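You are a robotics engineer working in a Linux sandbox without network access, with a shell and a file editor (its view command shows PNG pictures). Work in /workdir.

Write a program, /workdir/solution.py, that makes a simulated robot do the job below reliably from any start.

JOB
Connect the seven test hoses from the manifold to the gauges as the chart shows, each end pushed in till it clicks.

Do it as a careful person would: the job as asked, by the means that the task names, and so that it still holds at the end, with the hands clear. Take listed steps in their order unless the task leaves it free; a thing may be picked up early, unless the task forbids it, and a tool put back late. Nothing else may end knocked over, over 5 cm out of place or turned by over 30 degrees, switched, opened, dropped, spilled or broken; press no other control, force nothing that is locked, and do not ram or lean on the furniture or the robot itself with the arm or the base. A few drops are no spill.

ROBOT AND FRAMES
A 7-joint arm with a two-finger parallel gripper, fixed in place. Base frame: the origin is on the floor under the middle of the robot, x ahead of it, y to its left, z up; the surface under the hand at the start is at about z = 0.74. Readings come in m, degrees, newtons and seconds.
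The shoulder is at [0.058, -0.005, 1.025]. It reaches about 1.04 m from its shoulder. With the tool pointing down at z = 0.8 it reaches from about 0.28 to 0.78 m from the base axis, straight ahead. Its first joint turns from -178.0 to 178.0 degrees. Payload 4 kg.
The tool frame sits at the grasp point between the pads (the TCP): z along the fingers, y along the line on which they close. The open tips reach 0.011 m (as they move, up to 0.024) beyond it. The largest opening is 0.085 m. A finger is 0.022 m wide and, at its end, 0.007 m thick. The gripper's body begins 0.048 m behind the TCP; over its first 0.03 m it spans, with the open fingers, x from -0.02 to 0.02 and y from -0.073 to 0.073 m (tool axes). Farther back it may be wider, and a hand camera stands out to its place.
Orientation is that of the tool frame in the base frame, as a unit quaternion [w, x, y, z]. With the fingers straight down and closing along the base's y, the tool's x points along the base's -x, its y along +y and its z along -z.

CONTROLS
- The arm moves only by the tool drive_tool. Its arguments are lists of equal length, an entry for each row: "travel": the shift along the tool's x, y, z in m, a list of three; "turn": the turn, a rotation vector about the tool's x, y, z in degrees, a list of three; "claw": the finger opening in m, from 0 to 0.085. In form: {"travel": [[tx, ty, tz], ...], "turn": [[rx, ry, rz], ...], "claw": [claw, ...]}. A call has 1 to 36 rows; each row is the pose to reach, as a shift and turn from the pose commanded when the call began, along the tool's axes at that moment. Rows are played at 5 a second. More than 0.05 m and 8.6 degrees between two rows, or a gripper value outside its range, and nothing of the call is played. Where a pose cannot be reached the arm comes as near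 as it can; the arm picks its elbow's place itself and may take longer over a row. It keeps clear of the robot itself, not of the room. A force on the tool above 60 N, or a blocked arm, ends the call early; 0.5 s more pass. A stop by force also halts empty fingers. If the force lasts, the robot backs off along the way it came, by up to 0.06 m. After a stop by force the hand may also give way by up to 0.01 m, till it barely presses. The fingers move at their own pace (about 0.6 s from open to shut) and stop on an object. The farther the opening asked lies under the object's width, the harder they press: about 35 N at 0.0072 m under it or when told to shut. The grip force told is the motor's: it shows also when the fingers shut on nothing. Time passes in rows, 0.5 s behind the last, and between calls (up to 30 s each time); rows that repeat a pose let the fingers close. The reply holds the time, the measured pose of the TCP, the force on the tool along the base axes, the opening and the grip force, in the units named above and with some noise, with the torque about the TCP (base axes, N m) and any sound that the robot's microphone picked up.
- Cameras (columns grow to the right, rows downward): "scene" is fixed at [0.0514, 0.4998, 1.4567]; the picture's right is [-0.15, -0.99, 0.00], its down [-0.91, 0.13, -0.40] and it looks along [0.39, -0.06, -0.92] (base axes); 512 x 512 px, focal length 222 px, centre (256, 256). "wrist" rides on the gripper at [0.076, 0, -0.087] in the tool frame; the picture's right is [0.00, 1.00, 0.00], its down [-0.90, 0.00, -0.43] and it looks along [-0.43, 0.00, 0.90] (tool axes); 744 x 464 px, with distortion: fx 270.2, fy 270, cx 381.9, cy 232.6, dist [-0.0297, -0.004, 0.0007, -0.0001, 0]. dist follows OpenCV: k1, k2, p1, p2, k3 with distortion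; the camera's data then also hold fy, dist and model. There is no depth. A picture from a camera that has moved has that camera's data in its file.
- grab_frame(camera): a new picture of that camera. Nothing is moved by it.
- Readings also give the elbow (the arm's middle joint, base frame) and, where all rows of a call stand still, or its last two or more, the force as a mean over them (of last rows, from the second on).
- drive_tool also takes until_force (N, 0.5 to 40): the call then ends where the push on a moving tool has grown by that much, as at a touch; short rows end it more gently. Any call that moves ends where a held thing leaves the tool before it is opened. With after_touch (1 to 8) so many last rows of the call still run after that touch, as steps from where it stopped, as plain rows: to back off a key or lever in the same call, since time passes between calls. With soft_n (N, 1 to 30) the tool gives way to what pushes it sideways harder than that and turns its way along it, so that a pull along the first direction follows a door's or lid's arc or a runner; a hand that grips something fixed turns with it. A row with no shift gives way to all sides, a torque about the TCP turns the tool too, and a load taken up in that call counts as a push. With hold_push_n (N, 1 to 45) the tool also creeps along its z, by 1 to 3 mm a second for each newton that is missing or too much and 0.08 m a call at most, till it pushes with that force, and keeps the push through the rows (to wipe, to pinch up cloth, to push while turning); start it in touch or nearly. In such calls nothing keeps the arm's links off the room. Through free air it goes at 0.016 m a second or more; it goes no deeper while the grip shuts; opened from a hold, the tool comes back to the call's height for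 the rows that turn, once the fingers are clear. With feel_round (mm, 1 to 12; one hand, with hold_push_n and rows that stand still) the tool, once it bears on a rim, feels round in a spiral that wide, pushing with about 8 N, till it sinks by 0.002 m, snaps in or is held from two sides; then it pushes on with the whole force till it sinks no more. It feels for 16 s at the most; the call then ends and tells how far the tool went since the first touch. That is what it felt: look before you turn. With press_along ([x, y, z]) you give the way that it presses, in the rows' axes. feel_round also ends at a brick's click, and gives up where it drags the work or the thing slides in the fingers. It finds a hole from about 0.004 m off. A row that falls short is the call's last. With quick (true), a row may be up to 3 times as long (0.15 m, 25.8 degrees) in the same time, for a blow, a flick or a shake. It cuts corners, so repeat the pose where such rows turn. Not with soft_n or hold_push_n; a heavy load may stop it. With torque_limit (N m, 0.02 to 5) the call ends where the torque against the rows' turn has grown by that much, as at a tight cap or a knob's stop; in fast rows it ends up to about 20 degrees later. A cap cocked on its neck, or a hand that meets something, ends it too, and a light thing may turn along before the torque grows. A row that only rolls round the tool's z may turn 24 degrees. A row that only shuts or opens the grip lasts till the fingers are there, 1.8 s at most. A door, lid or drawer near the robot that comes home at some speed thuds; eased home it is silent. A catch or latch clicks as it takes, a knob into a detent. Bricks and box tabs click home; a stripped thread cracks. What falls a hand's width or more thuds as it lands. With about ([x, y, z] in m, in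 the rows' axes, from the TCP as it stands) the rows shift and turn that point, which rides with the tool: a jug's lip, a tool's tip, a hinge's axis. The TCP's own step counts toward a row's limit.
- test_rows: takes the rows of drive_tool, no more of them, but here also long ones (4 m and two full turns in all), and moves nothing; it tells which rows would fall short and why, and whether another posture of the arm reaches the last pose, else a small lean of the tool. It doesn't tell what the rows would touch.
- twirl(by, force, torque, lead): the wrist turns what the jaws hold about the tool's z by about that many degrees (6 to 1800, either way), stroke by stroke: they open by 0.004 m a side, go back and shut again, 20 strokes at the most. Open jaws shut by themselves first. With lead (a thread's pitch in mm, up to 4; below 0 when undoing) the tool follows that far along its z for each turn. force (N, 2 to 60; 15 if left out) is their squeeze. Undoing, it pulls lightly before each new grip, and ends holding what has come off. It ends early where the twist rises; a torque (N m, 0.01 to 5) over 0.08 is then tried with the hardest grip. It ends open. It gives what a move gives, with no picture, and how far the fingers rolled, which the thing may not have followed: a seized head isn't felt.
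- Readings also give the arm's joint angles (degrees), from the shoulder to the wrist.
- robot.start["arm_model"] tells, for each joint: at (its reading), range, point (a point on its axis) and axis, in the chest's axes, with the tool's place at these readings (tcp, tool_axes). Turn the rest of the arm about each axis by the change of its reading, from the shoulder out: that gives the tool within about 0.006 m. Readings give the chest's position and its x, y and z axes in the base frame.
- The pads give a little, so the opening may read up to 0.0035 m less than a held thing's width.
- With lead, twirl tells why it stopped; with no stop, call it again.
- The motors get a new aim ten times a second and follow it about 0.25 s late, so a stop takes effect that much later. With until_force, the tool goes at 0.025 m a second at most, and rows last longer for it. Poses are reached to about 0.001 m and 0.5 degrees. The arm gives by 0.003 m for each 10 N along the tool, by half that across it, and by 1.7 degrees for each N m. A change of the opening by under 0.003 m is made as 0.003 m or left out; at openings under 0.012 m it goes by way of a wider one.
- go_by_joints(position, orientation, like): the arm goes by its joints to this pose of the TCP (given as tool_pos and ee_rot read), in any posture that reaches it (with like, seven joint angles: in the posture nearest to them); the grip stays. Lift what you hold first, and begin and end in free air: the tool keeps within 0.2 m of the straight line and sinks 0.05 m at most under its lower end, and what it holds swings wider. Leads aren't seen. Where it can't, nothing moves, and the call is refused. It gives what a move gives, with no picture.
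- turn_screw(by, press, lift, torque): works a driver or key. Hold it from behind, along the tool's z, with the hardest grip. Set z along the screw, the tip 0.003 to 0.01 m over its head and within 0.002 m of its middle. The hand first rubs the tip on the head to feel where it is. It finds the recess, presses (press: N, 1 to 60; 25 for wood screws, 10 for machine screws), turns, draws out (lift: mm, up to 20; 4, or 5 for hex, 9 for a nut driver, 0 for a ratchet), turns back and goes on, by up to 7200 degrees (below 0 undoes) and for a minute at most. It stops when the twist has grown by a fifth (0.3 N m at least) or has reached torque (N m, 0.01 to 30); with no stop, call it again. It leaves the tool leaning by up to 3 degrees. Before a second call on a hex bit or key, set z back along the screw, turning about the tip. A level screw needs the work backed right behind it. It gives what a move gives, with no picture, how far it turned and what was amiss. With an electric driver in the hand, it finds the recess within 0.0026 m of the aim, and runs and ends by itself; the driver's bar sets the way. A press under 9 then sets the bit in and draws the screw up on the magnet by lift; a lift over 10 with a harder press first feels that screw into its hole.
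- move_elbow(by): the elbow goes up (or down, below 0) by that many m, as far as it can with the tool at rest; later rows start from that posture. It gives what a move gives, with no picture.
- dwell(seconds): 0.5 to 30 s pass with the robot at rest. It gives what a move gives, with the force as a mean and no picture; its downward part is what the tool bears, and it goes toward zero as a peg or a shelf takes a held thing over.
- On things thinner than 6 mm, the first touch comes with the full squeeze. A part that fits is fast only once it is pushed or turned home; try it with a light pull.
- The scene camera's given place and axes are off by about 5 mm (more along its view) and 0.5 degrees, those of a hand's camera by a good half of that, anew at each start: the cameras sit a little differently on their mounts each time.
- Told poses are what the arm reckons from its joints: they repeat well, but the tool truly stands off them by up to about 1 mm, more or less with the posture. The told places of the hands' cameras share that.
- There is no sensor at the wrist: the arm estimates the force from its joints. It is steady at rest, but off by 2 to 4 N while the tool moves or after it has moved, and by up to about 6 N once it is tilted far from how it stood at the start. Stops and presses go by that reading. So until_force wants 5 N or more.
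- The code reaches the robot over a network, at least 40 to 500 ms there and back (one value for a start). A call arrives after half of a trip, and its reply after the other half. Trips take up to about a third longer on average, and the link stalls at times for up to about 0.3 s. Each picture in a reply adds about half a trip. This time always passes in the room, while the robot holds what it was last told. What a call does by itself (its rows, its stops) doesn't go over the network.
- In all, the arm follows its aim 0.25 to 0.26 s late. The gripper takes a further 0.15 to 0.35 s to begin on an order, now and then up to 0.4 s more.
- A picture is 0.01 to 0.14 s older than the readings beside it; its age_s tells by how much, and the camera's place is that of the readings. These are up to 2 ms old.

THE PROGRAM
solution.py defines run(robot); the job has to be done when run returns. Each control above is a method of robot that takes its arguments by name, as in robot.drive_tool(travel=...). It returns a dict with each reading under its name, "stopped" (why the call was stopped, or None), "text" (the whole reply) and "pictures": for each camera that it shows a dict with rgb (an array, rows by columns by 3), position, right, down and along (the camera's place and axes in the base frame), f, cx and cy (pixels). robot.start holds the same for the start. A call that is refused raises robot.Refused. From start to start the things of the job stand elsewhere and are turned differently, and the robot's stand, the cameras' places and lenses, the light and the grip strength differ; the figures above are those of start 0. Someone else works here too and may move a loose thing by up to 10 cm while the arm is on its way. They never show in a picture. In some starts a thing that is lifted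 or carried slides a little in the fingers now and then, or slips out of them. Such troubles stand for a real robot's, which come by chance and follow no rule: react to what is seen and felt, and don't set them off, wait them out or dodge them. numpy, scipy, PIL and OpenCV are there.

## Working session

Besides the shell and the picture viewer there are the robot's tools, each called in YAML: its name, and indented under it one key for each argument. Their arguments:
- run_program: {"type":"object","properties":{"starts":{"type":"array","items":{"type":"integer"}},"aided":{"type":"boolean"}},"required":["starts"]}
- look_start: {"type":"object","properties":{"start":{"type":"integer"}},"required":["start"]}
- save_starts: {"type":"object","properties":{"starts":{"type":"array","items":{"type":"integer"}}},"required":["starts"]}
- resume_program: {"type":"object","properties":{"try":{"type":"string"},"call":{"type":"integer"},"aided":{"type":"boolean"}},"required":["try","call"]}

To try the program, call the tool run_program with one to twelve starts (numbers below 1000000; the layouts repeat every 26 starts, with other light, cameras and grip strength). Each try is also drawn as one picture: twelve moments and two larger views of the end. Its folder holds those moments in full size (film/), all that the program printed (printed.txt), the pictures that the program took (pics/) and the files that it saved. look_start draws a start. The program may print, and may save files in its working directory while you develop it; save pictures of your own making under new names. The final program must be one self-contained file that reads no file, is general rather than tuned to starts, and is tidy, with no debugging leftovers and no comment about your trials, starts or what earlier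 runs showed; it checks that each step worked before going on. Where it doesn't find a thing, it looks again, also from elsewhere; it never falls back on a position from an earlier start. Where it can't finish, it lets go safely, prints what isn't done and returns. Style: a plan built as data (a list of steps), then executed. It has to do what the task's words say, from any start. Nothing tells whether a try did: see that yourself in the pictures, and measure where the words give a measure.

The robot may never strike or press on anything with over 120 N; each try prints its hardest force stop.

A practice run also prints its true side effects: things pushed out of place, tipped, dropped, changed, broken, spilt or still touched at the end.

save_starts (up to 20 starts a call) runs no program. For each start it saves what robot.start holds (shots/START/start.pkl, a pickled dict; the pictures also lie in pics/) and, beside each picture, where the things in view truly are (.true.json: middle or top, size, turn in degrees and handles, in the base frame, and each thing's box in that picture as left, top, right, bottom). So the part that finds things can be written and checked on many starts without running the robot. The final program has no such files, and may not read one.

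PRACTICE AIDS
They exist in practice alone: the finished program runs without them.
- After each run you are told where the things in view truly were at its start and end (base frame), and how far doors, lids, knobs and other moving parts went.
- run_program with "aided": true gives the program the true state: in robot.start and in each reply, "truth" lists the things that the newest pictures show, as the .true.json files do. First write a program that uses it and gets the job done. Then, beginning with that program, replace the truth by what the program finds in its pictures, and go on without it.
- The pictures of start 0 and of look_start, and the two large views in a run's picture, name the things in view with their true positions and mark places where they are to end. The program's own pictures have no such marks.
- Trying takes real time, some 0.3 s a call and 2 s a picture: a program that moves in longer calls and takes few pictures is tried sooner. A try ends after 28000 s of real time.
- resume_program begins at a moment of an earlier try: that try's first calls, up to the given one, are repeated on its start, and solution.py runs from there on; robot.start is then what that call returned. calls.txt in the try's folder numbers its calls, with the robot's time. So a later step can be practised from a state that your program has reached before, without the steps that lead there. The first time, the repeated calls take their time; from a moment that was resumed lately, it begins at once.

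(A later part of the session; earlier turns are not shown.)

```bash
cd /workdir && cat src/j_plugger.py src/k_job.py
```

```text
# ---------------------------------------------------------------- plugging in

# How the hand is set off while it pushes, in mm along its lean and beside it.
WIGGLE = ((0, 0), (2.5, 0), (-2.5, 0), (0, 1.5), (0, -1.5), (4.5, 0), (-4.5, 0))


class Plugger(Handler):
    """Brings held plugs into ports and pushes them home."""

    def __init__(self, mover):
        super().__init__(mover)
        self.squints = [0.0]

    def lean_costs(self, port, leans):
        """What speaks against the hand leaning these ways at a port."""
        room, top, hoses = self.room, self.bench.ports[port], self.room.others(self.colour)
        cost, gaps = np.zeros(len(leans)), []
        for held, depth in ((self.held, 0.007), (self.held, -0.05), (pushing_grip(), 0.012)):
            poses = holding(held, top - depth * UP, -UP, leans)
            cost = np.maximum(cost, self.mover.postures(poses)[1])
            gaps.append(room.gaps(poses, 0.02, hoses))
        solid, fingers, body = np.min(gaps, 0)
        sight = top + 0.02 * UP + np.linspace(0.03, 0.12, 10)[:, None, None] * (leans + 0.3 * UP)
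        hidden = over(0.008, np.minimum(room.solid_gap(sight), hose_gap(sight, hoses))).max(0)
        return cost + 600 * over(0.004, solid) + 200 * over(0.005, fingers) + 70 * over(0.02, body) + 200 * hidden

    def spot_costs(self, spots):
        """What speaks against a free plug coming to rest at spots on the bench."""
        x, y, _ = np.moveaxis(self.bench.local(spots), -1, 0)
        cost = (np.minimum(150 * over(TABLE_EDGE + 0.025, y), 5) + ((abs(x) < 0.19) & (y > -0.045)) * (1.5 + 2 * (y > 0.15))
                + 40 * over(0.04, hose_gap(spots, self.room.others(self.colour)))
                + 30 * over(abs(np.linalg.norm(spots[..., :2], axis=-1) - 0.52), 0.2))
        for port in self.room.seated:
            cost += 60 * over(0.045, np.linalg.norm((spots - self.bench.ports[port])[..., :2], axis=-1))
        return cost

    def landing_costs(self, port, leans, ways):
        """For each lean at a port and each way from it, what speaks against leaving the hose's free plug that way.

        The hose springs toward the side to which it curls, and pulls its plug along by an amount that is not known.
        """
        root = at_height(self.bench.ports[port], 0.008)
        curls = self.curl * np.cross(leans, UP)[:, None]
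        cost = np.mean([self.spot_costs(root + radius * unit(ways + drift * curls))
                        for radius in (0.135, 0.18, 0.225) for drift in (0, 0.3, 0.6)], 0)
        x, y, _ = self.bench.local(root + 0.22 * ways).T
        lines = root + np.linspace(0.02, 0.18, 20)[:, None] * ways[:, None]
        for hose in self.room.others(self.colour):
            cost += 0.7 * (hose_gap(lines, [guessed(at_height(hose.points, 0.008))]).min(1) < 0.006)
        cost += 2 * over(leans @ ways.T, -0.3)
        return cost + np.where((abs(x) < 0.215) & (y > -0.065) | (y < TABLE_EDGE + 0.04) | (y > 0.17), np.inf, 0)

    def approach(self):
        """The port for the held plug, the way the hand leans there, and where a loose far end is left (bench frame)."""
        bench, options = self.bench, []
        leans, ways = heading(bench.yaw + np.radians(np.arange(80, 281, 10))), heading(np.radians(np.arange(0, 360, 5)))
        for port in ENDS[self.colour]:
            cost = self.lean_costs(port, leans)
            if cost.min() > 15 and port != self.anchor:
                raise Setback(f"the hand has no room at port {PORTS[port]}")
            if self.anchor is None:
                spots = bench.local(bench.ports[port] + 0.22 * ways)
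                cost = (cost[:, None] - cost.min() + self.landing_costs(port, leans, ways)
                        + np.linalg.norm(spots - self.place_of(self.arm.pose), axis=1) + (port >= 7) * 0.2 * (4 - abs(port - 10)))
                k, way = np.unravel_index(cost.argmin(), cost.shape)
                options.append((cost.min(), port, leans[k], spots[way]))
            elif port != self.anchor:
                cost += 1.5 * over(leans @ unit(bench.ports[self.anchor] - bench.ports[port]), 0)
                options.append((cost.min(), port, leans[cost.argmin()], None))
        return min(options, key=lambda option: option[0])[1:]

    def port_shift(self, picture, port, lean):
        """How far a port lies off its reckoned place, going by the empty ports that show beside the plug."""
        ports, side, shifts = self.bench.ports, np.cross(UP, lean), []
        for k in np.flatnonzero(np.linalg.norm(ports - ports[port], axis=1) < 0.05):
            uv = None if k in self.room.seated else spot_port(picture, ports[k], 0.004)
            if uv is not None:
                ray = picture.rays(uv)[0]
                shift = picture.position - ports[k] + ray * (ports[k] - picture.position)[2] / ray[2]
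                shifts += [shift] * bool(abs(shift @ side) < 0.002)
        if not shifts:
            return np.median(self.squints) * side
        shift = np.mean(shifts, 0)
        self.squints.append(shift @ side)
        return (shift @ side) * side + 0.3 * (shift @ lean) * lean

    def line_up(self, port, lean, known, play):
        """See how the plug sits in the fingers over a port. Gives the place to aim its tip at."""
        arm, top = self.arm, self.bench.ports[port]
        arm.move(holding(known, top + 0.012 * UP, -UP, lean), step=0.015, rest=2)
        picture = arm.look()
        arm.aim = picture.tool
        self.held = fit_held(picture, known, play)
        if arm.opening < 0.0125:
            raise Setback("the plug is no longer held well")
        return top + self.port_shift(picture, port, lean)

    def depth(self, port):
        return (self.bench.ports[port] - tip_of(in_base(self.held, self.arm.pose)))[2]

    def sweep(self, top, lean, way):
        """Push a hose that lies across a port aside with the plug's nose."""
        arm = self.arm
        arm.move(shifted(arm.aim, 0.006 * UP), holding(self.held, top + 0.014 * way + 0.011 * UP, -UP, lean), step=0.005)
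        arm.feel(-0.0092 * UP, 5, 0.002)
        arm.feel(-0.021 * way, 8, 0.004)

    def enter(self, port, lean):
        """Feel for the hole with the plug's tip, always at the likeliest spot that is left."""
        arm, known, side, step = self.arm, self.held, np.cross(UP, lean), 0.00025
        spots = lattice(np.zeros(3), lean, side, 0.007, 0.004, step)
        for play in (0.3, 1.5):
            top = self.line_up(port, lean, known, play)
            belief = (1 + ((spots @ lean / 0.0016) ** 2 + (spots @ side / 0.0005) ** 2) / 3) ** -2.5
            arm.move(holding(self.held, top + 0.007 * UP, -UP, lean), step=0.005, degrees=4)
            for attempt in range(10):
                spot = spots.reshape(-1, 3)[ndimage.gaussian_filter(belief, 0.0006 / step).argmax()]
                rise = over(self.depth(port), -0.002)
                arm.move(shifted(arm.aim, rise * UP), holding(self.held, top + spot + (rise - self.depth(port)) * UP, -UP, lean), rest=1)
                arm.feel((self.depth(port) - 0.006) * UP, 5, 0.0012)
                if 0.0008 < self.depth(port) < 0.003:
                    arm.feel(-0.004 * UP, 8, 0.001)
                if self.depth(port) > 0.0028:
                    found = arm.aim.R.T @ (top + spot - self.bench.ports[port])
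                    self.held = self.held._replace(centre=self.held.centre - found)
                    return
                if self.depth(port) < -0.0028:
                    self.sweep(top, lean, unit((-1) ** attempt * lean + (-1) ** (attempt // 2) * 0.4 * side))
                else:
                    belief *= 1 - 0.9 * np.exp(-0.5 * (np.linalg.norm(spots - spot, axis=-1) / 0.0008) ** 4)
            arm.move(shifted(arm.aim, 0.006 * UP))
        raise Setback(f"the plug did not find port {PORTS[port]}")

    def push(self, port, lean, force, enough=np.inf):
        """Press the held plug down a port till it clicks or is deep enough. Tells whether it clicked.

        The hand is kept over the port against the arm's give. Where the plug binds, the hand is set off
        in turn to all sides, first against the side to which it strayed.
        """
        arm, clicks = self.arm, self.arm.clicks
        line = holding(self.held, self.bench.ports[port] - self.depth(port) * UP, -UP, lean)
        arm.move(line, degrees=2, rest=2)
        unloaded, sunk, drift, stage = arm.force[2], 0.0, np.zeros(3), 0
        offsets = np.zeros((len(WIGGLE), 3))
        for _ in range(10 + 3 * len(WIGGLE)):
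            load, astray = arm.force[2] - unloaded, (line.p - arm.pose.p) * [1, 1, 0]
            if arm.clicks > clicks or self.depth(port) > enough + 0.002:
                break
            if load > force - 2 and np.linalg.norm(astray + offsets[stage]) < 0.001:
                if stage == 0:
                    offsets = 0.001 * np.array(WIGGLE) @ [np.copysign(1, drift @ lean) * lean, np.cross(UP, lean)]
                stage += 1
                if stage == len(WIGGLE) or self.depth(port) > enough:
                    break
            deeper = np.clip((force - load) / 2000, -0.002, 0.004)
            drift = (drift + 0.8 * (astray + offsets[stage])) * (1 + deeper / sunk * 0.5 if sunk > 0.005 else 1)
            sunk += deeper
            try:
                arm.move(shifted(line, drift - sunk * UP), step=0.003, rest=2)
            except Setback:
                if arm.clicks == clicks:
                    raise
        arm.move(shifted(line, (arm.pose.p - line.p) * UP), step=0.008)
        return arm.clicks > clicks

    def seat(self, port, lean):
        """Push a plug in as far as it goes easily, then take it by the ferrule and push on its shoulder."""
        arm, top = self.arm, self.bench.ports[port]
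        if self.push(port, lean, 11, 0.0055):
            return
        depth = min(self.depth(port), 0.007)
        if depth < 0.0045:
            raise Setback(f"the plug sticks at the mouth of port {PORTS[port]}")
        self.held = pushing_grip()
        for force in (22, 29):
            arm.move(claw=0.022, rest=1)
            arm.move(holding(self.held, top - depth * UP, -UP, lean), step=0.01)
            arm.move(claw=0, rest=1)
            if not 0.006 < arm.opening < 0.0125:
                raise Setback(f"the plug did not stay in port {PORTS[port]}")
            if self.push(port, lean, force):
                return
        raise Setback(f"the plug did not click in port {PORTS[port]}")

    def leave(self, lean):
        """Let go of a seated plug and draw the hand back from it."""
        self.let_go(0.022)
        ways = stacked([shifted(self.arm.aim, back * lean + 0.05 * UP) for back in (0.05, 0.035, 0.02, 0)])
        self.arm.move(pick_out(ways, (self.mover.postures(ways)[1] + np.arange(4)).argmin()))
        self.arm.move(claw=READY)

    def plug_in(self):
        room, bench, anchor = self.room, self.bench, self.anchor
        port, lean, landing = self.approach()
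        self.carry_to(holding(self.held, bench.ports[port] + 0.05 * UP, -UP, lean), landing)
        self.enter(port, lean)
        self.seat(port, lean)
        room.seated[port] = self.colour
        room.hoses[self.colour] = (trailing(room.ferrule(port), at_height(bench.world(landing), 0.008)) if anchor is None
                                   else arch(room.ferrule(anchor), room.ferrule(port)))
        self.leave(lean)


# ---------------------------------------------------------------- the job

Step = namedtuple("Step", "title action tries")


def gauge_orders():
    """All orders of the hoses in which the gauges that are connected always stand in one unbroken run."""
    colours = sorted(CHART, key=lambda colour: ENDS[colour][1])
    orders = []
    for sides in product((0, -1), repeat=len(colours) - 1):
        rest = list(colours)
        orders.append(([rest.pop(side) for side in sides] + rest)[::-1])
    return orders


class Job:
    def __init__(self, robot):
        self.arm = Arm(robot)
        self.mover = Mover(self.arm)
        self.finder = Finder(self.mover)
        self.hand = Plugger(self.mover)
        self.setbacks = 0

    @property
    def room(self):
        return self.mover.room

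    def take(self, colour, bias):
        """Take a hose by a plug, or by the hose itself where that is better by more than the bias."""
        hand, pictures = self.hand, self.finder.locate(colour)
        choice = hand.plug_grasp(colour, self.setbacks)
        if choice.cost > bias:
            other = hand.hose_grasp(colour, self.setbacks)
            choice = other if other.cost + bias < choice.cost else choice
        if not np.isfinite(choice.cost):
            raise Setback(f"the {colour} hose cannot be taken")
        hand.pick(colour, choice, pictures)

    def clear_way(self, colour):
        """Lay aside the hoses that hinder this one."""
        for other in self.room.hindering(colour) if not self.room.anchors(colour) else []:
            self.take(other, 1.5 - self.setbacks)
            self.hand.lay_down(aside=True)

    def connect(self, colour, ends):
        """Push plugs of a hose home till so many of its ends are seated."""
        hand = self.hand
        for moves in range(4):
            if len(self.room.anchors(colour)) >= ends:
                return
            self.take(colour, 2.5 + 3 * moves if moves or self.setbacks % 3 < 2 else -3)
            if hand.along is None:
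                hand.square()
                hand.plug_in()
            elif hand.anchor is None:
                hand.lay_down(aside=False)
            else:
                hand.comb()
        if len(self.room.anchors(colour)) < ends:
            raise Setback(f"no plug of the {colour} hose can be taken")

    def recover(self):
        """Get the hand free and into the open after a setback."""
        arm, hand = self.arm, self.hand
        for action in ("lay down", "open", "rise"):
            try:
                if action == "lay down" and hand.held and arm.opening > 0.006 and arm.claw == 0:
                    arm.aim = arm.pose
                    hand.lay_down(aside=False)
                elif action == "open":
                    hand.give_up() if hand.held else hand.let_go()
                elif action == "rise":
                    arm.move(shifted(arm.aim, over(TABLE + 0.13, arm.aim.p[2]) * UP))
            except Setback:
                continue

    def preparation(self):
        return [Step("find the bench", self.finder.find_bench, 3),
                Step("find the hoses", partial(self.finder.survey, CHART), 2)]

    def connections(self):
        """The steps for all hoses, in the order that needs the fewest of them laid aside."""
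        hindering = {colour: self.room.hindering(colour) for colour in CHART}
        order = min(gauge_orders(), key=lambda order: len(
            {other for k, colour in enumerate(order) for other in hindering[colour] if other in order[k:]}))
        steps = []
        for colour in order:
            steps += [Step(f"clear the way for the {colour} hose", partial(self.clear_way, colour), 2),
                      Step(f"plug in one end of the {colour} hose", partial(self.connect, colour, 1), 5),
                      Step(f"plug in both ends of the {colour} hose", partial(self.connect, colour, 2), 6)]
        return steps

    def perform(self, step):
        """Try a step till it has worked. Tells whether it has."""
        for self.setbacks in range(step.tries):
            try:
                step.action()
                return True
            except Setback as setback:
                print(f"{step.title}: {setback}")
                self.recover()
        return False


def run(robot):
    job = Job(robot)
    for step in job.preparation():
        if not job.perform(step):
            print(f"Not done: could not {step.title}.")
            return
    for step in job.connections():
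        if not job.perform(step):
            print(f"Not done: could not {step.title}.")
```

```bash
cd /workdir && cat src/e2_grasp.py src/f_room.py src/g_motion.py src/h_finder.py
```

```text
# ---------------------------------------------------------------- grasps

Grasp = namedtuple("Grasp", "tilt roll depth claw flip")
READY = 0.03
FINGERTIP = 0.0244
PAD = np.array([-0.006, 0, 0.021])
SQUARE = Grasp(np.radians(56), 0, 0, 0.028, 1)


def grasp_pose(plug, grasp):
    """The tool pose that takes a plug by its hexagon, leaning back over the hose. Either may be arrays.

    The depth tells how far the gripping point of the pads lies past the plug's axis.
    """
    tilt, roll, depth, _, flip = (np.asarray(value, float)[..., None] for value in grasp)
    side, up = across(plug.way)
    normal = np.cos(roll) * up + np.sin(roll) * side
    axes = frame(np.sin(tilt) * plug.way - np.cos(tilt) * normal, flip * (np.cos(tilt) * plug.way + np.sin(tilt) * normal))
    return Pose(plug.centre - depth * normal - axes @ PAD, axes)


def settled(plug):
    """A plug that seems to lie flat on the table, laid exactly so."""
    if abs(plug.way[2]) > 0.1 or plug.centre[2] > TABLE + 0.0105:
        return plug
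    return Plug(at_height(plug.centre, 0.0075), unit(plug.way * [1, 1, 0]), plug.score)


def in_tool(plug, tool):
    return Plug(tool.R.T @ (plug.centre - tool.p), tool.R.T @ plug.way, plug.score)


def in_base(held, tool):
    return Plug(tool.p + (tool.R @ held.centre[..., None])[..., 0], (tool.R @ held.way[..., None])[..., 0], held.score)


def tip_of(plug):
    return plug.centre + 0.025 * plug.way


def holding(held, tip, way, lean):
    """The tool pose that puts a held plug's tip at a place, pointing one way, with the hand on the side of lean."""
    axes = frame(way, lean) @ frame(held.way, -UP).T
    return Pose(tip - axes @ tip_of(held), axes)


def pushing_grip():
    """A plug in the tool frame when the fingers are shut on its ferrule, their corners behind the hexagon."""
    way = np.array([np.sin(np.radians(40)), 0, np.cos(np.radians(40))])
    return Plug(np.array([0.011, 0, FINGERTIP]) + 0.012 * way, way, 1.0)


# ---------------------------------------------------------------- clearance

FINGER = [(x, y, z, 0) for x in (-11, 0, 11) for y in (0, 7) for z in (24, 14)] + [
    (x * side, y, z, radius) for side in (-1, 1)
    for x, y, z, radius in ((4, 7, 2, 8), (4, 7, -13, 8), (6, 20, -28, 12), (6, 8, -40, 13), (6, 34, -55, 14))]
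BODY = [(0, -25, -70, 22), (0, 0, -70, 22), (0, 25, -70, 22), (85, -10, -95, 22), (85, 10, -95, 22),
        (55, 0, -100, 18), (55, -25, -150, 27), (55, 25, -150, 27), (-42, 0, -98, 25)] + [
    (0, 0, z, 46) for z in range(-115, -340, -40)]


def hand_balls(opening):
    """Centres (tool frame) and radii of balls that make up the hand."""
    fingers = [(x, side * (y + 500 * opening), z, radius) for x, y, z, radius in FINGER for side in (-1, 1)]
    balls = np.array(fingers + BODY) / 1000
    return balls[:, :3], balls[:, 3]


def outside(*beyond):
    """Signed distance from a box, given how far points lie beyond it along each axis."""
    beyond = np.stack(np.broadcast_arrays(*beyond))
    return np.linalg.norm(np.maximum(beyond, 0), axis=0) + np.minimum(beyond.max(0), 0)


def hose_gap(points, hoses):
    """Distance from hoses and their loose plugs."""
    gap = np.full(points.shape[:-1], 0.1)
    plugs = [plug.centre + along * plug.way for hose in hoses for plug in hose.plugs
             for along in (-0.017, -0.007, 0.002, 0.009, 0.018)]
    for cloud, radius in (([point for hose in hoses for point in hose.points], 0.0025), (plugs, 0.008)):
        if cloud:
            gap = np.minimum(gap, spatial.cKDTree(cloud).query(points, distance_upper_bound=0.11)[0] - radius)
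    return gap


def without(hose, handle):
    """A hose less the plug or stretch that is to be taken."""
    along = (hose.points - handle.centre) @ handle.way
    beside = np.linalg.norm(hose.points - handle.centre - along[:, None] * handle.way, axis=1)
    return Hose(hose.points[(abs(along) > 0.045) | (beside > 0.004 + 0.25 * abs(along))], None,
                [plug for plug in hose.plugs if np.linalg.norm(plug.centre - handle.centre) > 0.008])


def guessed(points):
    """A hose that is believed to run through points, but has not been seen there."""
    return Hose(points, np.zeros(len(points)), [])


def arch(ferrule, other):
    return guessed(curve(ferrule, 0.17 * UP, other, 0.17 * UP))


def trailing(ferrule, end):
    return guessed(curve(ferrule, 0.13 * UP, end, 0.3 * (ferrule - end)))


def outline(hose):
    """The points of a hose and its plugs, and how well each showed."""
    plugs = [plug.centre + along * plug.way for plug in hose.plugs for along in np.arange(-0.018, 0.025, 0.006)]
    return np.vstack([hose.points, *plugs]), np.r_[hose.seen, np.full(len(plugs), 0.5)]


def crossings(upper, lower):
    """How many more times one hose passes over another than under it."""
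    (a, a_seen), (b, b_seen) = outline(upper), outline(lower)
    apart = np.linalg.norm((a[:, None] - b)[..., :2], axis=-1)
    places, count = ndimage.label(apart < 0.0075, np.ones((3, 3)))
    total = 0
    for i, j in ndimage.minimum_position(apart, places, range(1, count + 1)):
        if apart[i, j] < 0.0043:
            here, there = slice(max(i - 1, 0), i + 2), slice(max(j - 1, 0), j + 2)
            total += np.sign(125 * (a[here, 2].mean() - b[there, 2].mean()) + a_seen[here].min() - b_seen[there].min())
    return total


class Room:
    """What is known to be on the bench, and how far the hand stays from it."""

    def __init__(self, bench):
        self.bench = bench
        self.hoses = {}
        self.seated = {}

    def anchors(self, colour):
        return [port for port, owner in self.seated.items() if owner == colour]

    def seated_plug(self, port):
        return Plug(self.bench.ports[port] + 0.013 * UP, -UP, 1.0)

    def ferrule(self, port):
        return self.bench.ports[port] + 0.038 * UP

    def others(self, colour):
        return [hose for name, hose in self.hoses.items() if name != colour]

    def hindering(self, colour):
        """The loose hoses that lie on this one, or where it is to go."""
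        route = np.linspace(*self.bench.ports[ENDS[colour]], 20)
        own = self.hoses.get(colour)
        return [name for name, hose in self.hoses.items() if name != colour and not self.anchors(name)
                and (own and hose.plugs and crossings(hose, own) > 0
                     or np.linalg.norm((outline(hose)[0][:, None] - route)[..., :2], axis=-1).min() < 0.035)]

    def solid_gap(self, points):
        """Distance from the table, the fixtures, the seated plugs and the space left to the chart."""
        x, y, z = np.moveaxis(self.bench.local(points), -1, 0)
        ends = abs(x) - 0.162
        gaps = [z, outside(ends, abs(y + 0.002) - 0.027, z - PORT_HEIGHT),
                outside(ends, abs(y - 0.1775) - 0.0775, z - PORT_HEIGHT),
                np.maximum(outside(ends, abs(y - 0.2085) - 0.0465, z - 0.105),
                           0.81 * (z - PORT_HEIGHT) - 0.59 * (y - 0.162) - 0.012),
                outside(ends - 0.023, np.minimum(abs(y + 0.002), abs(y - 0.178)) - 0.012, z - 0.01),
                outside(abs(x) - 0.42, 0.89 * (0.27 + 0.5 * over(z, 0.08) - y), z - 0.36)]
        for u, v, _ in self.bench.local(self.bench.ports[list(self.seated)]):
            away = np.hypot(x - u, y - v)
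            gaps += [outside(away - 0.0087, z - 0.064), outside(away - 0.0045, z - 0.08)]
        return np.min(gaps, 0)

    def gaps(self, poses, opening, hoses):
        """For tool poses, the hand's least distance from solids, and that of its fingers and its body from hoses."""
        centres, radii = hand_balls(opening)
        points = poses.p[:, None] + centres @ poses.R.transpose(0, 2, 1)
        soft, fingers = hose_gap(points, hoses) - radii, centres[:, 2] > 0
        return (self.solid_gap(points) - radii).min(1), soft[:, fingers].min(1), soft[:, ~fingers].min(1)


# ---------------------------------------------------------------- moving about the bench

def tilted(facing, tilt, roll=0.0):
    """Tool axes with x toward facing, the fingers tipped that way by tilt and sideways by roll (radians)."""
    tilt, roll = np.asarray(tilt)[..., None], np.asarray(roll)[..., None]
    down = np.sin(roll) * np.cross(UP, facing) - np.cos(roll) * UP
    return frame(np.sin(tilt) * facing + np.cos(tilt) * down, facing)


class Mover:
    """Chooses poses and ways for the hand that the arm can reach and that are clear of the room."""

    def __init__(self, arm):
        self.arm, self.room = arm, None
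        self.random = np.random.default_rng(0)
        arm.move(claw=READY)
        self.sight = arm.look()

    def postures(self, poses):
        """Postures for tool poses, with a cost that is infinite out of reach and high near a limit."""
        q, reached = self.arm.joints.solve(poses.p, poses.R)
        _, _, swivel, elbow, twist, wrist, roll = abs(np.degrees(q)).T
        strain = (over(30, wrist) + over(wrist, 103) + over(30, elbow) + over(elbow, 130) + over(roll, 160)
                  + over(swivel, 15) / 5 + over(twist, 130)) / 15
        return q, np.where(reached, strain, np.inf)

    def inward(self, place):
        return unit((self.arm.joints.points[0] - place) * [1, 1, 0])

    def travel(self, goal, carried=None):
        """Go to a pose by the joints, by way of raised poses where the direct way is not clear."""
        arm, hoses = self.arm, self.room.others(carried)
        ends = [shifted(pose, rise * UP + over(rise, 0.1) * self.inward(pose.p) * (self.reach(pose) > 0.62))
                for pose in (arm.pose, goal) for rise in ((0.0, 0.04, 0.08, 0.13) if carried else (0.0, 0.06, 0.13, 0.22))]
        q, strain = self.postures(stacked(ends))
        q[0], strain[0] = arm.posture, 0
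        routes = [list(dict.fromkeys([0, out, 4 + back, 4])) for out in range(4) for back in range(4)]
        best = (-np.inf, None)
        for route in sorted(routes, key=lambda stops: (len(stops), sum(k % 4 for k in stops))):
            if np.isfinite(strain[route]).all():
                path = np.vstack([np.linspace(q[a], q[b], 25) for a, b in zip(route, route[1:])])
                solid, *soft = self.room.gaps(Pose(*arm.joints.forward(path)[:2]), arm.opening, hoses)
                soft = np.min(soft, 0)
                margin = min(solid.min() - min(0.03, 0.8 * solid[0], 0.8 * solid[-1]),
                             0.1 * (soft.min() - min(0.025, soft[0] - 0.003, soft[-1] - 0.003)), 0)
                best = max(best, (margin, route), key=lambda option: option[0])
                if margin == 0:
                    break
        if best[0] < -0.005:
            raise Setback("there is no clear way to a pose")
        for k in best[1][1:]:
            arm.swing(ends[k], q[k])

    def reach(self, poses):
        """How far the wrist is from the shoulder."""
        return np.linalg.norm(poses.p - 0.31 * poses.R[..., 2] - self.arm.joints.points[1], axis=-1)

    def view(self, spot, region, facing=None, leeway=0.03, count=500):
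        """Take a picture of a region's points with the hand camera as near as can be to a spot."""
        arm, random = self.arm, self.random
        facing = arm.pose.R[:, 0] if facing is None else facing
        veer = random.normal(0, 1, count) * random.choice([0.1, 0.5, 1.5], count)
        axes = tilted(heading(np.arctan2(facing[1], facing[0]) + veer), random.uniform(-0.35, 0.7, count),
                      random.normal(0, 0.25, count))
        inward = self.inward(spot)
        beyond = over(np.linalg.norm(spot - arm.joints.points[0]), 0.72)
        stray = random.normal(0, leeway, (count, 3)) + random.exponential(leeway, (count, 1)) * (inward + UP / 2)
        stray = 2 * random.random((count, 1)) ** 2 * stray + random.uniform(0, 1.5 * beyond, (count, 1)) * inward
        poses = Pose(spot + stray - axes @ arm.eye.p, axes)
        local = (region - poses.p[:, None]) @ axes
        uv = self.sight.project(self.sight.tool.p + local @ self.sight.tool.R.T)
        hidden = 1 - np.mean([self.sight.shows(uv + [0, down]) for down in (-20, 0, 20)], (0, 2))
        solid, *soft = self.room.gaps(poses, READY, self.room.others(None))
        cost = (8 * hidden + np.linalg.norm(stray, axis=1) / leeway / 2 + abs(veer) + 2 * (1 + axes[:, 2, 2])
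                + np.linalg.norm(uv.mean(1) - self.sight.centre + [0, 90], axis=1) / 300)
        cost[(solid < 0.025) | (np.min(soft, 0) < 0.025) | (self.reach(poses) > 0.72)] = np.inf
        order = np.argsort(cost)[:200]
        q, strain = self.postures(pick_out(poses, order))
        cost = cost[order] + strain + 0.3 * abs(q - arm.posture).max(1)
        for k in np.argsort(cost)[:4]:
            if np.isfinite(cost[k]):
                try:
                    self.travel(pick_out(poses, order[k]))
                    return arm.look()
                except Setback:
                    continue
        return None

    def views(self, spots, region, facing=None):
        """Pictures from those of the spots that can be reached."""
        pictures = [self.view(spot, region, facing) for spot in spots]
        return [picture for picture in pictures if picture]


# ---------------------------------------------------------------- looking for things

SURE = 2.15


def trimmed(hose):
    """A hose less the plugs that are in doubt."""
    return hose._replace(plugs=[plug for plug in hose.plugs if plug.score > 0.5])


def end_rating(hose, ferrule):
    """How sure the free plug of a hose that leaves a seated ferrule is: about 1.2 for a true one."""
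    joined = np.linalg.norm(hose.points[:6] - ferrule, axis=1).min() < 0.035
    return sum(plug.score + 0.5 * hose.seen[-22:].mean() + 0.1 * joined for plug in hose.plugs)


class Finder:
    """Keeps the room up to date by looking at it."""

    def __init__(self, mover):
        self.arm, self.mover = mover.arm, mover

    @property
    def room(self):
        return self.mover.room

    @property
    def bench(self):
        return self.room.bench

    def find_bench(self):
        """Find the ports, and from them how the hand camera sits on its mount."""
        arm, mover = self.arm, self.mover
        mover.room = Room(spot_gauge_box(arm.look("scene"))[0])
        overview = mover.view(self.bench.world([0, 0.08, 0.38]), self.bench.ports, self.bench.ey)
        bench, score = match_ports(overview, self.bench) if overview else (None, 0)
        if score < 0.25:
            raise Setback("the ports are not where the gauge box seemed to be")
        mover.room = Room(bench)
        spots = (((-0.1, 0.05, 0.24), (-0.7, 0.7)), ((0, 0.11, 0.22), (0, 1)), ((0.1, 0.05, 0.24), (0.7, 0.7)),
                 ((0, -0.05, 0.26), (0, 1)))
        pictures = [mover.view(bench.world(spot), bench.ports, bench.axes[:, :2] @ facing) for spot, facing in spots]
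        bench, arm.mount = calibrate([overview, *filter(None, pictures)], bench)
        mover.room = Room(bench)
        table = lattice(bench.world([0, 0.05, 0]), bench.ex, bench.ey, 0.4, 0.1, 0.005)
        uv = overview.project(table[abs(bench.local(table)[..., 0]) > 0.2])
        grey = np.median(sample(overview.rgb, uv[overview.shows(uv)]), 0)
        arm.balance = arm.balance * grey.mean() / grey

    def survey(self, colours):
        """Look over the whole bench for these loose hoses."""
        bench, found = self.bench, {}
        for side in (-1, 1):
            pictures = []
            for x, y in ((0.3, -0.13), (0.18, -0.04), (0.32, 0.04), (0.18, 0.11), (0.3, 0.19))[::side]:
                strip = lattice(bench.world([side * 0.26, y, 0]), bench.ex, bench.ey, 0.16, 0.08, 0.04)
                pictures += self.mover.views([bench.world([side * x, y, 0.27])], strip.reshape(-1, 3), bench.ey)
            for colour in colours:
                hose = find_hose(pictures, colour, bench)
                if rating(hose) > max(rating(found.get(colour)), 1.9):
                    found[colour] = hose
        self.room.hoses.update({colour: trimmed(hose) for colour, hose in found.items()})
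        return found

    def refresh(self, pictures, spared):
        """Find again those loose hoses that the pictures no longer show where they were."""
        for colour, hose in list(self.room.hoses.items()):
            if colour != spared and not self.room.anchors(colour):
                seen = np.sum([picture.shows(picture.project(hose.points)) for picture in pictures], 0) > 1
                match = hose_match(pictures, colour, hose.points, unit(np.gradient(hose.points, axis=0)))
                if seen.sum() > 15 and (match[seen] < 0.2).mean() > 0.35:
                    hose = find_hose(pictures, colour, self.bench)
                    if rating(hose) > SURE:
                        self.room.hoses[colour] = trimmed(hose)

    def look_around(self, middle, region, facing, height, radius, count):
        """Pictures of a region from spots on a ring above its middle."""
        angles = np.arctan2(facing[1], facing[0]) + np.pi / 2 + np.arange(count) * 2 * np.pi / count
        return self.mover.views([*(at_height(middle, height) + radius * heading(angles))], region, facing)

    def locate_loose(self, colour):
        """Find a loose hose where it was last known, else anywhere. Gives the pictures that show it."""
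        room, bench = self.room, self.bench
        for height, sure, ceiling in ((0.2, SURE, 0.012), (0.3, SURE, 0.08), (None, None, None), (0.22, 1.75, 0.08)):
            hose = room.hoses.get(colour)
            if height is None:
                self.survey([colour])
            elif hose:
                tips = [tip_of(plug) for plug in hose.plugs]
                middle = np.mean([*tips, hose.points.mean(0)], 0)
                facing = unit(sum(plug.way for plug in hose.plugs) + 0.7 * bench.ey)
                region = np.vstack([hose.points[::8], *tips * 3])
                if not tips:
                    height, region = height + 0.05, np.vstack([region + 0.06 * heading(k * np.pi / 2) for k in range(4)])
                pictures = self.look_around(middle, region, facing, height, 0.4 * height, 2 if height < 0.27 else 3)
                hose = find_hose(pictures, colour, bench, ceiling)
                if rating(hose) > 1.75:
                    room.hoses[colour] = trimmed(hose)
                if rating(hose) > sure:
                    self.refresh(pictures, colour)
                    return pictures
        raise Setback(f"the {colour} hose was not found")

    def free_ends(self, pictures, colour, port):
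        """The ways in which a hose may run from its seated end: as traced from there, and from each plug in sight."""
        hose = follow_hose(pictures, colour, self.room.seated_plug(port), 0.3)
        hoses = [hose._replace(plugs=hose.plugs[1:])]
        for plug in find_plugs(pictures, colour, self.bench)[:2]:
            if 0.03 < np.linalg.norm(plug.centre - self.bench.ports[port]) < 0.39:
                points, seen = trace_hose(pictures, colour, plug.centre - 0.025 * plug.way, -plug.way, 0.3)
                hoses.append(Hose(points[::-1], seen[::-1], [plug]))
        return [hose._replace(plugs=[plug for plug in hose.plugs if plug.score > 0.65 or not self.on_labels(plug.centre)])
                for hose in hoses]

    def on_labels(self, point):
        """Whether a point lies on the lettering of the gauge box, which can look like a plug."""
        x, y, z = self.bench.local(point)
        return abs(x) < 0.17 and 0.095 < y < 0.125 and z < 0.052

    def locate_free_end(self, colour, port):
        """Follow a hose from its seated end to its other plug. Gives the pictures that show it."""
        bench, room, top = self.bench, self.room, self.bench.ports[port]
        end = room.hoses[colour].points[-1]
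        away = unit((end - top) * [1, 1, 0])
        side = np.cross(UP, away)
        region = np.array([end + along * away + beside * side for along in (-0.08, 0, 0.08) for beside in (-0.07, 0.07)]
                          + [top, top + 0.12 * UP, (top + end) / 2 + 0.1 * UP])
        pictures = self.mover.views([at_height(end, 0.26) - 0.03 * away + 0.09 * k * side for k in (-1, 1)], region, bench.ey)
        for attempt in range(4):
            hoses = self.free_ends(pictures, colour, port)
            hose = max(hoses, key=partial(end_rating, ferrule=room.ferrule(port)))
            if end_rating(hose, room.ferrule(port)) > 0.87 and trimmed(hose).plugs:
                break
            rooted = hoses[0].seen[:25].mean() > 0.35
            hose = hoses[0]._replace(plugs=[])
            if attempt == 3 and not rooted:
                raise Setback(f"the free end of the {colour} hose was not found")
            if attempt < 3:
                middle = hose.points[-3] if rooted else top + 0.14 * heading(attempt * 2.1 + bench.yaw)
                region = lattice(middle, bench.ex, bench.ey, 0.08, 0.08, 0.08).reshape(-1, 3)
                height = 0.22 + 0.04 * attempt if rooted else 0.36
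                pictures = pictures[-4:] + self.look_around(middle, region, heading(bench.yaw + attempt), height, 0.09, 2)
        room.hoses[colour] = hose
        self.refresh(pictures, colour)
        return pictures

    def locate(self, colour):
        ports = self.room.anchors(colour)
        return self.locate_free_end(colour, ports[0]) if ports else self.locate_loose(colour)
```

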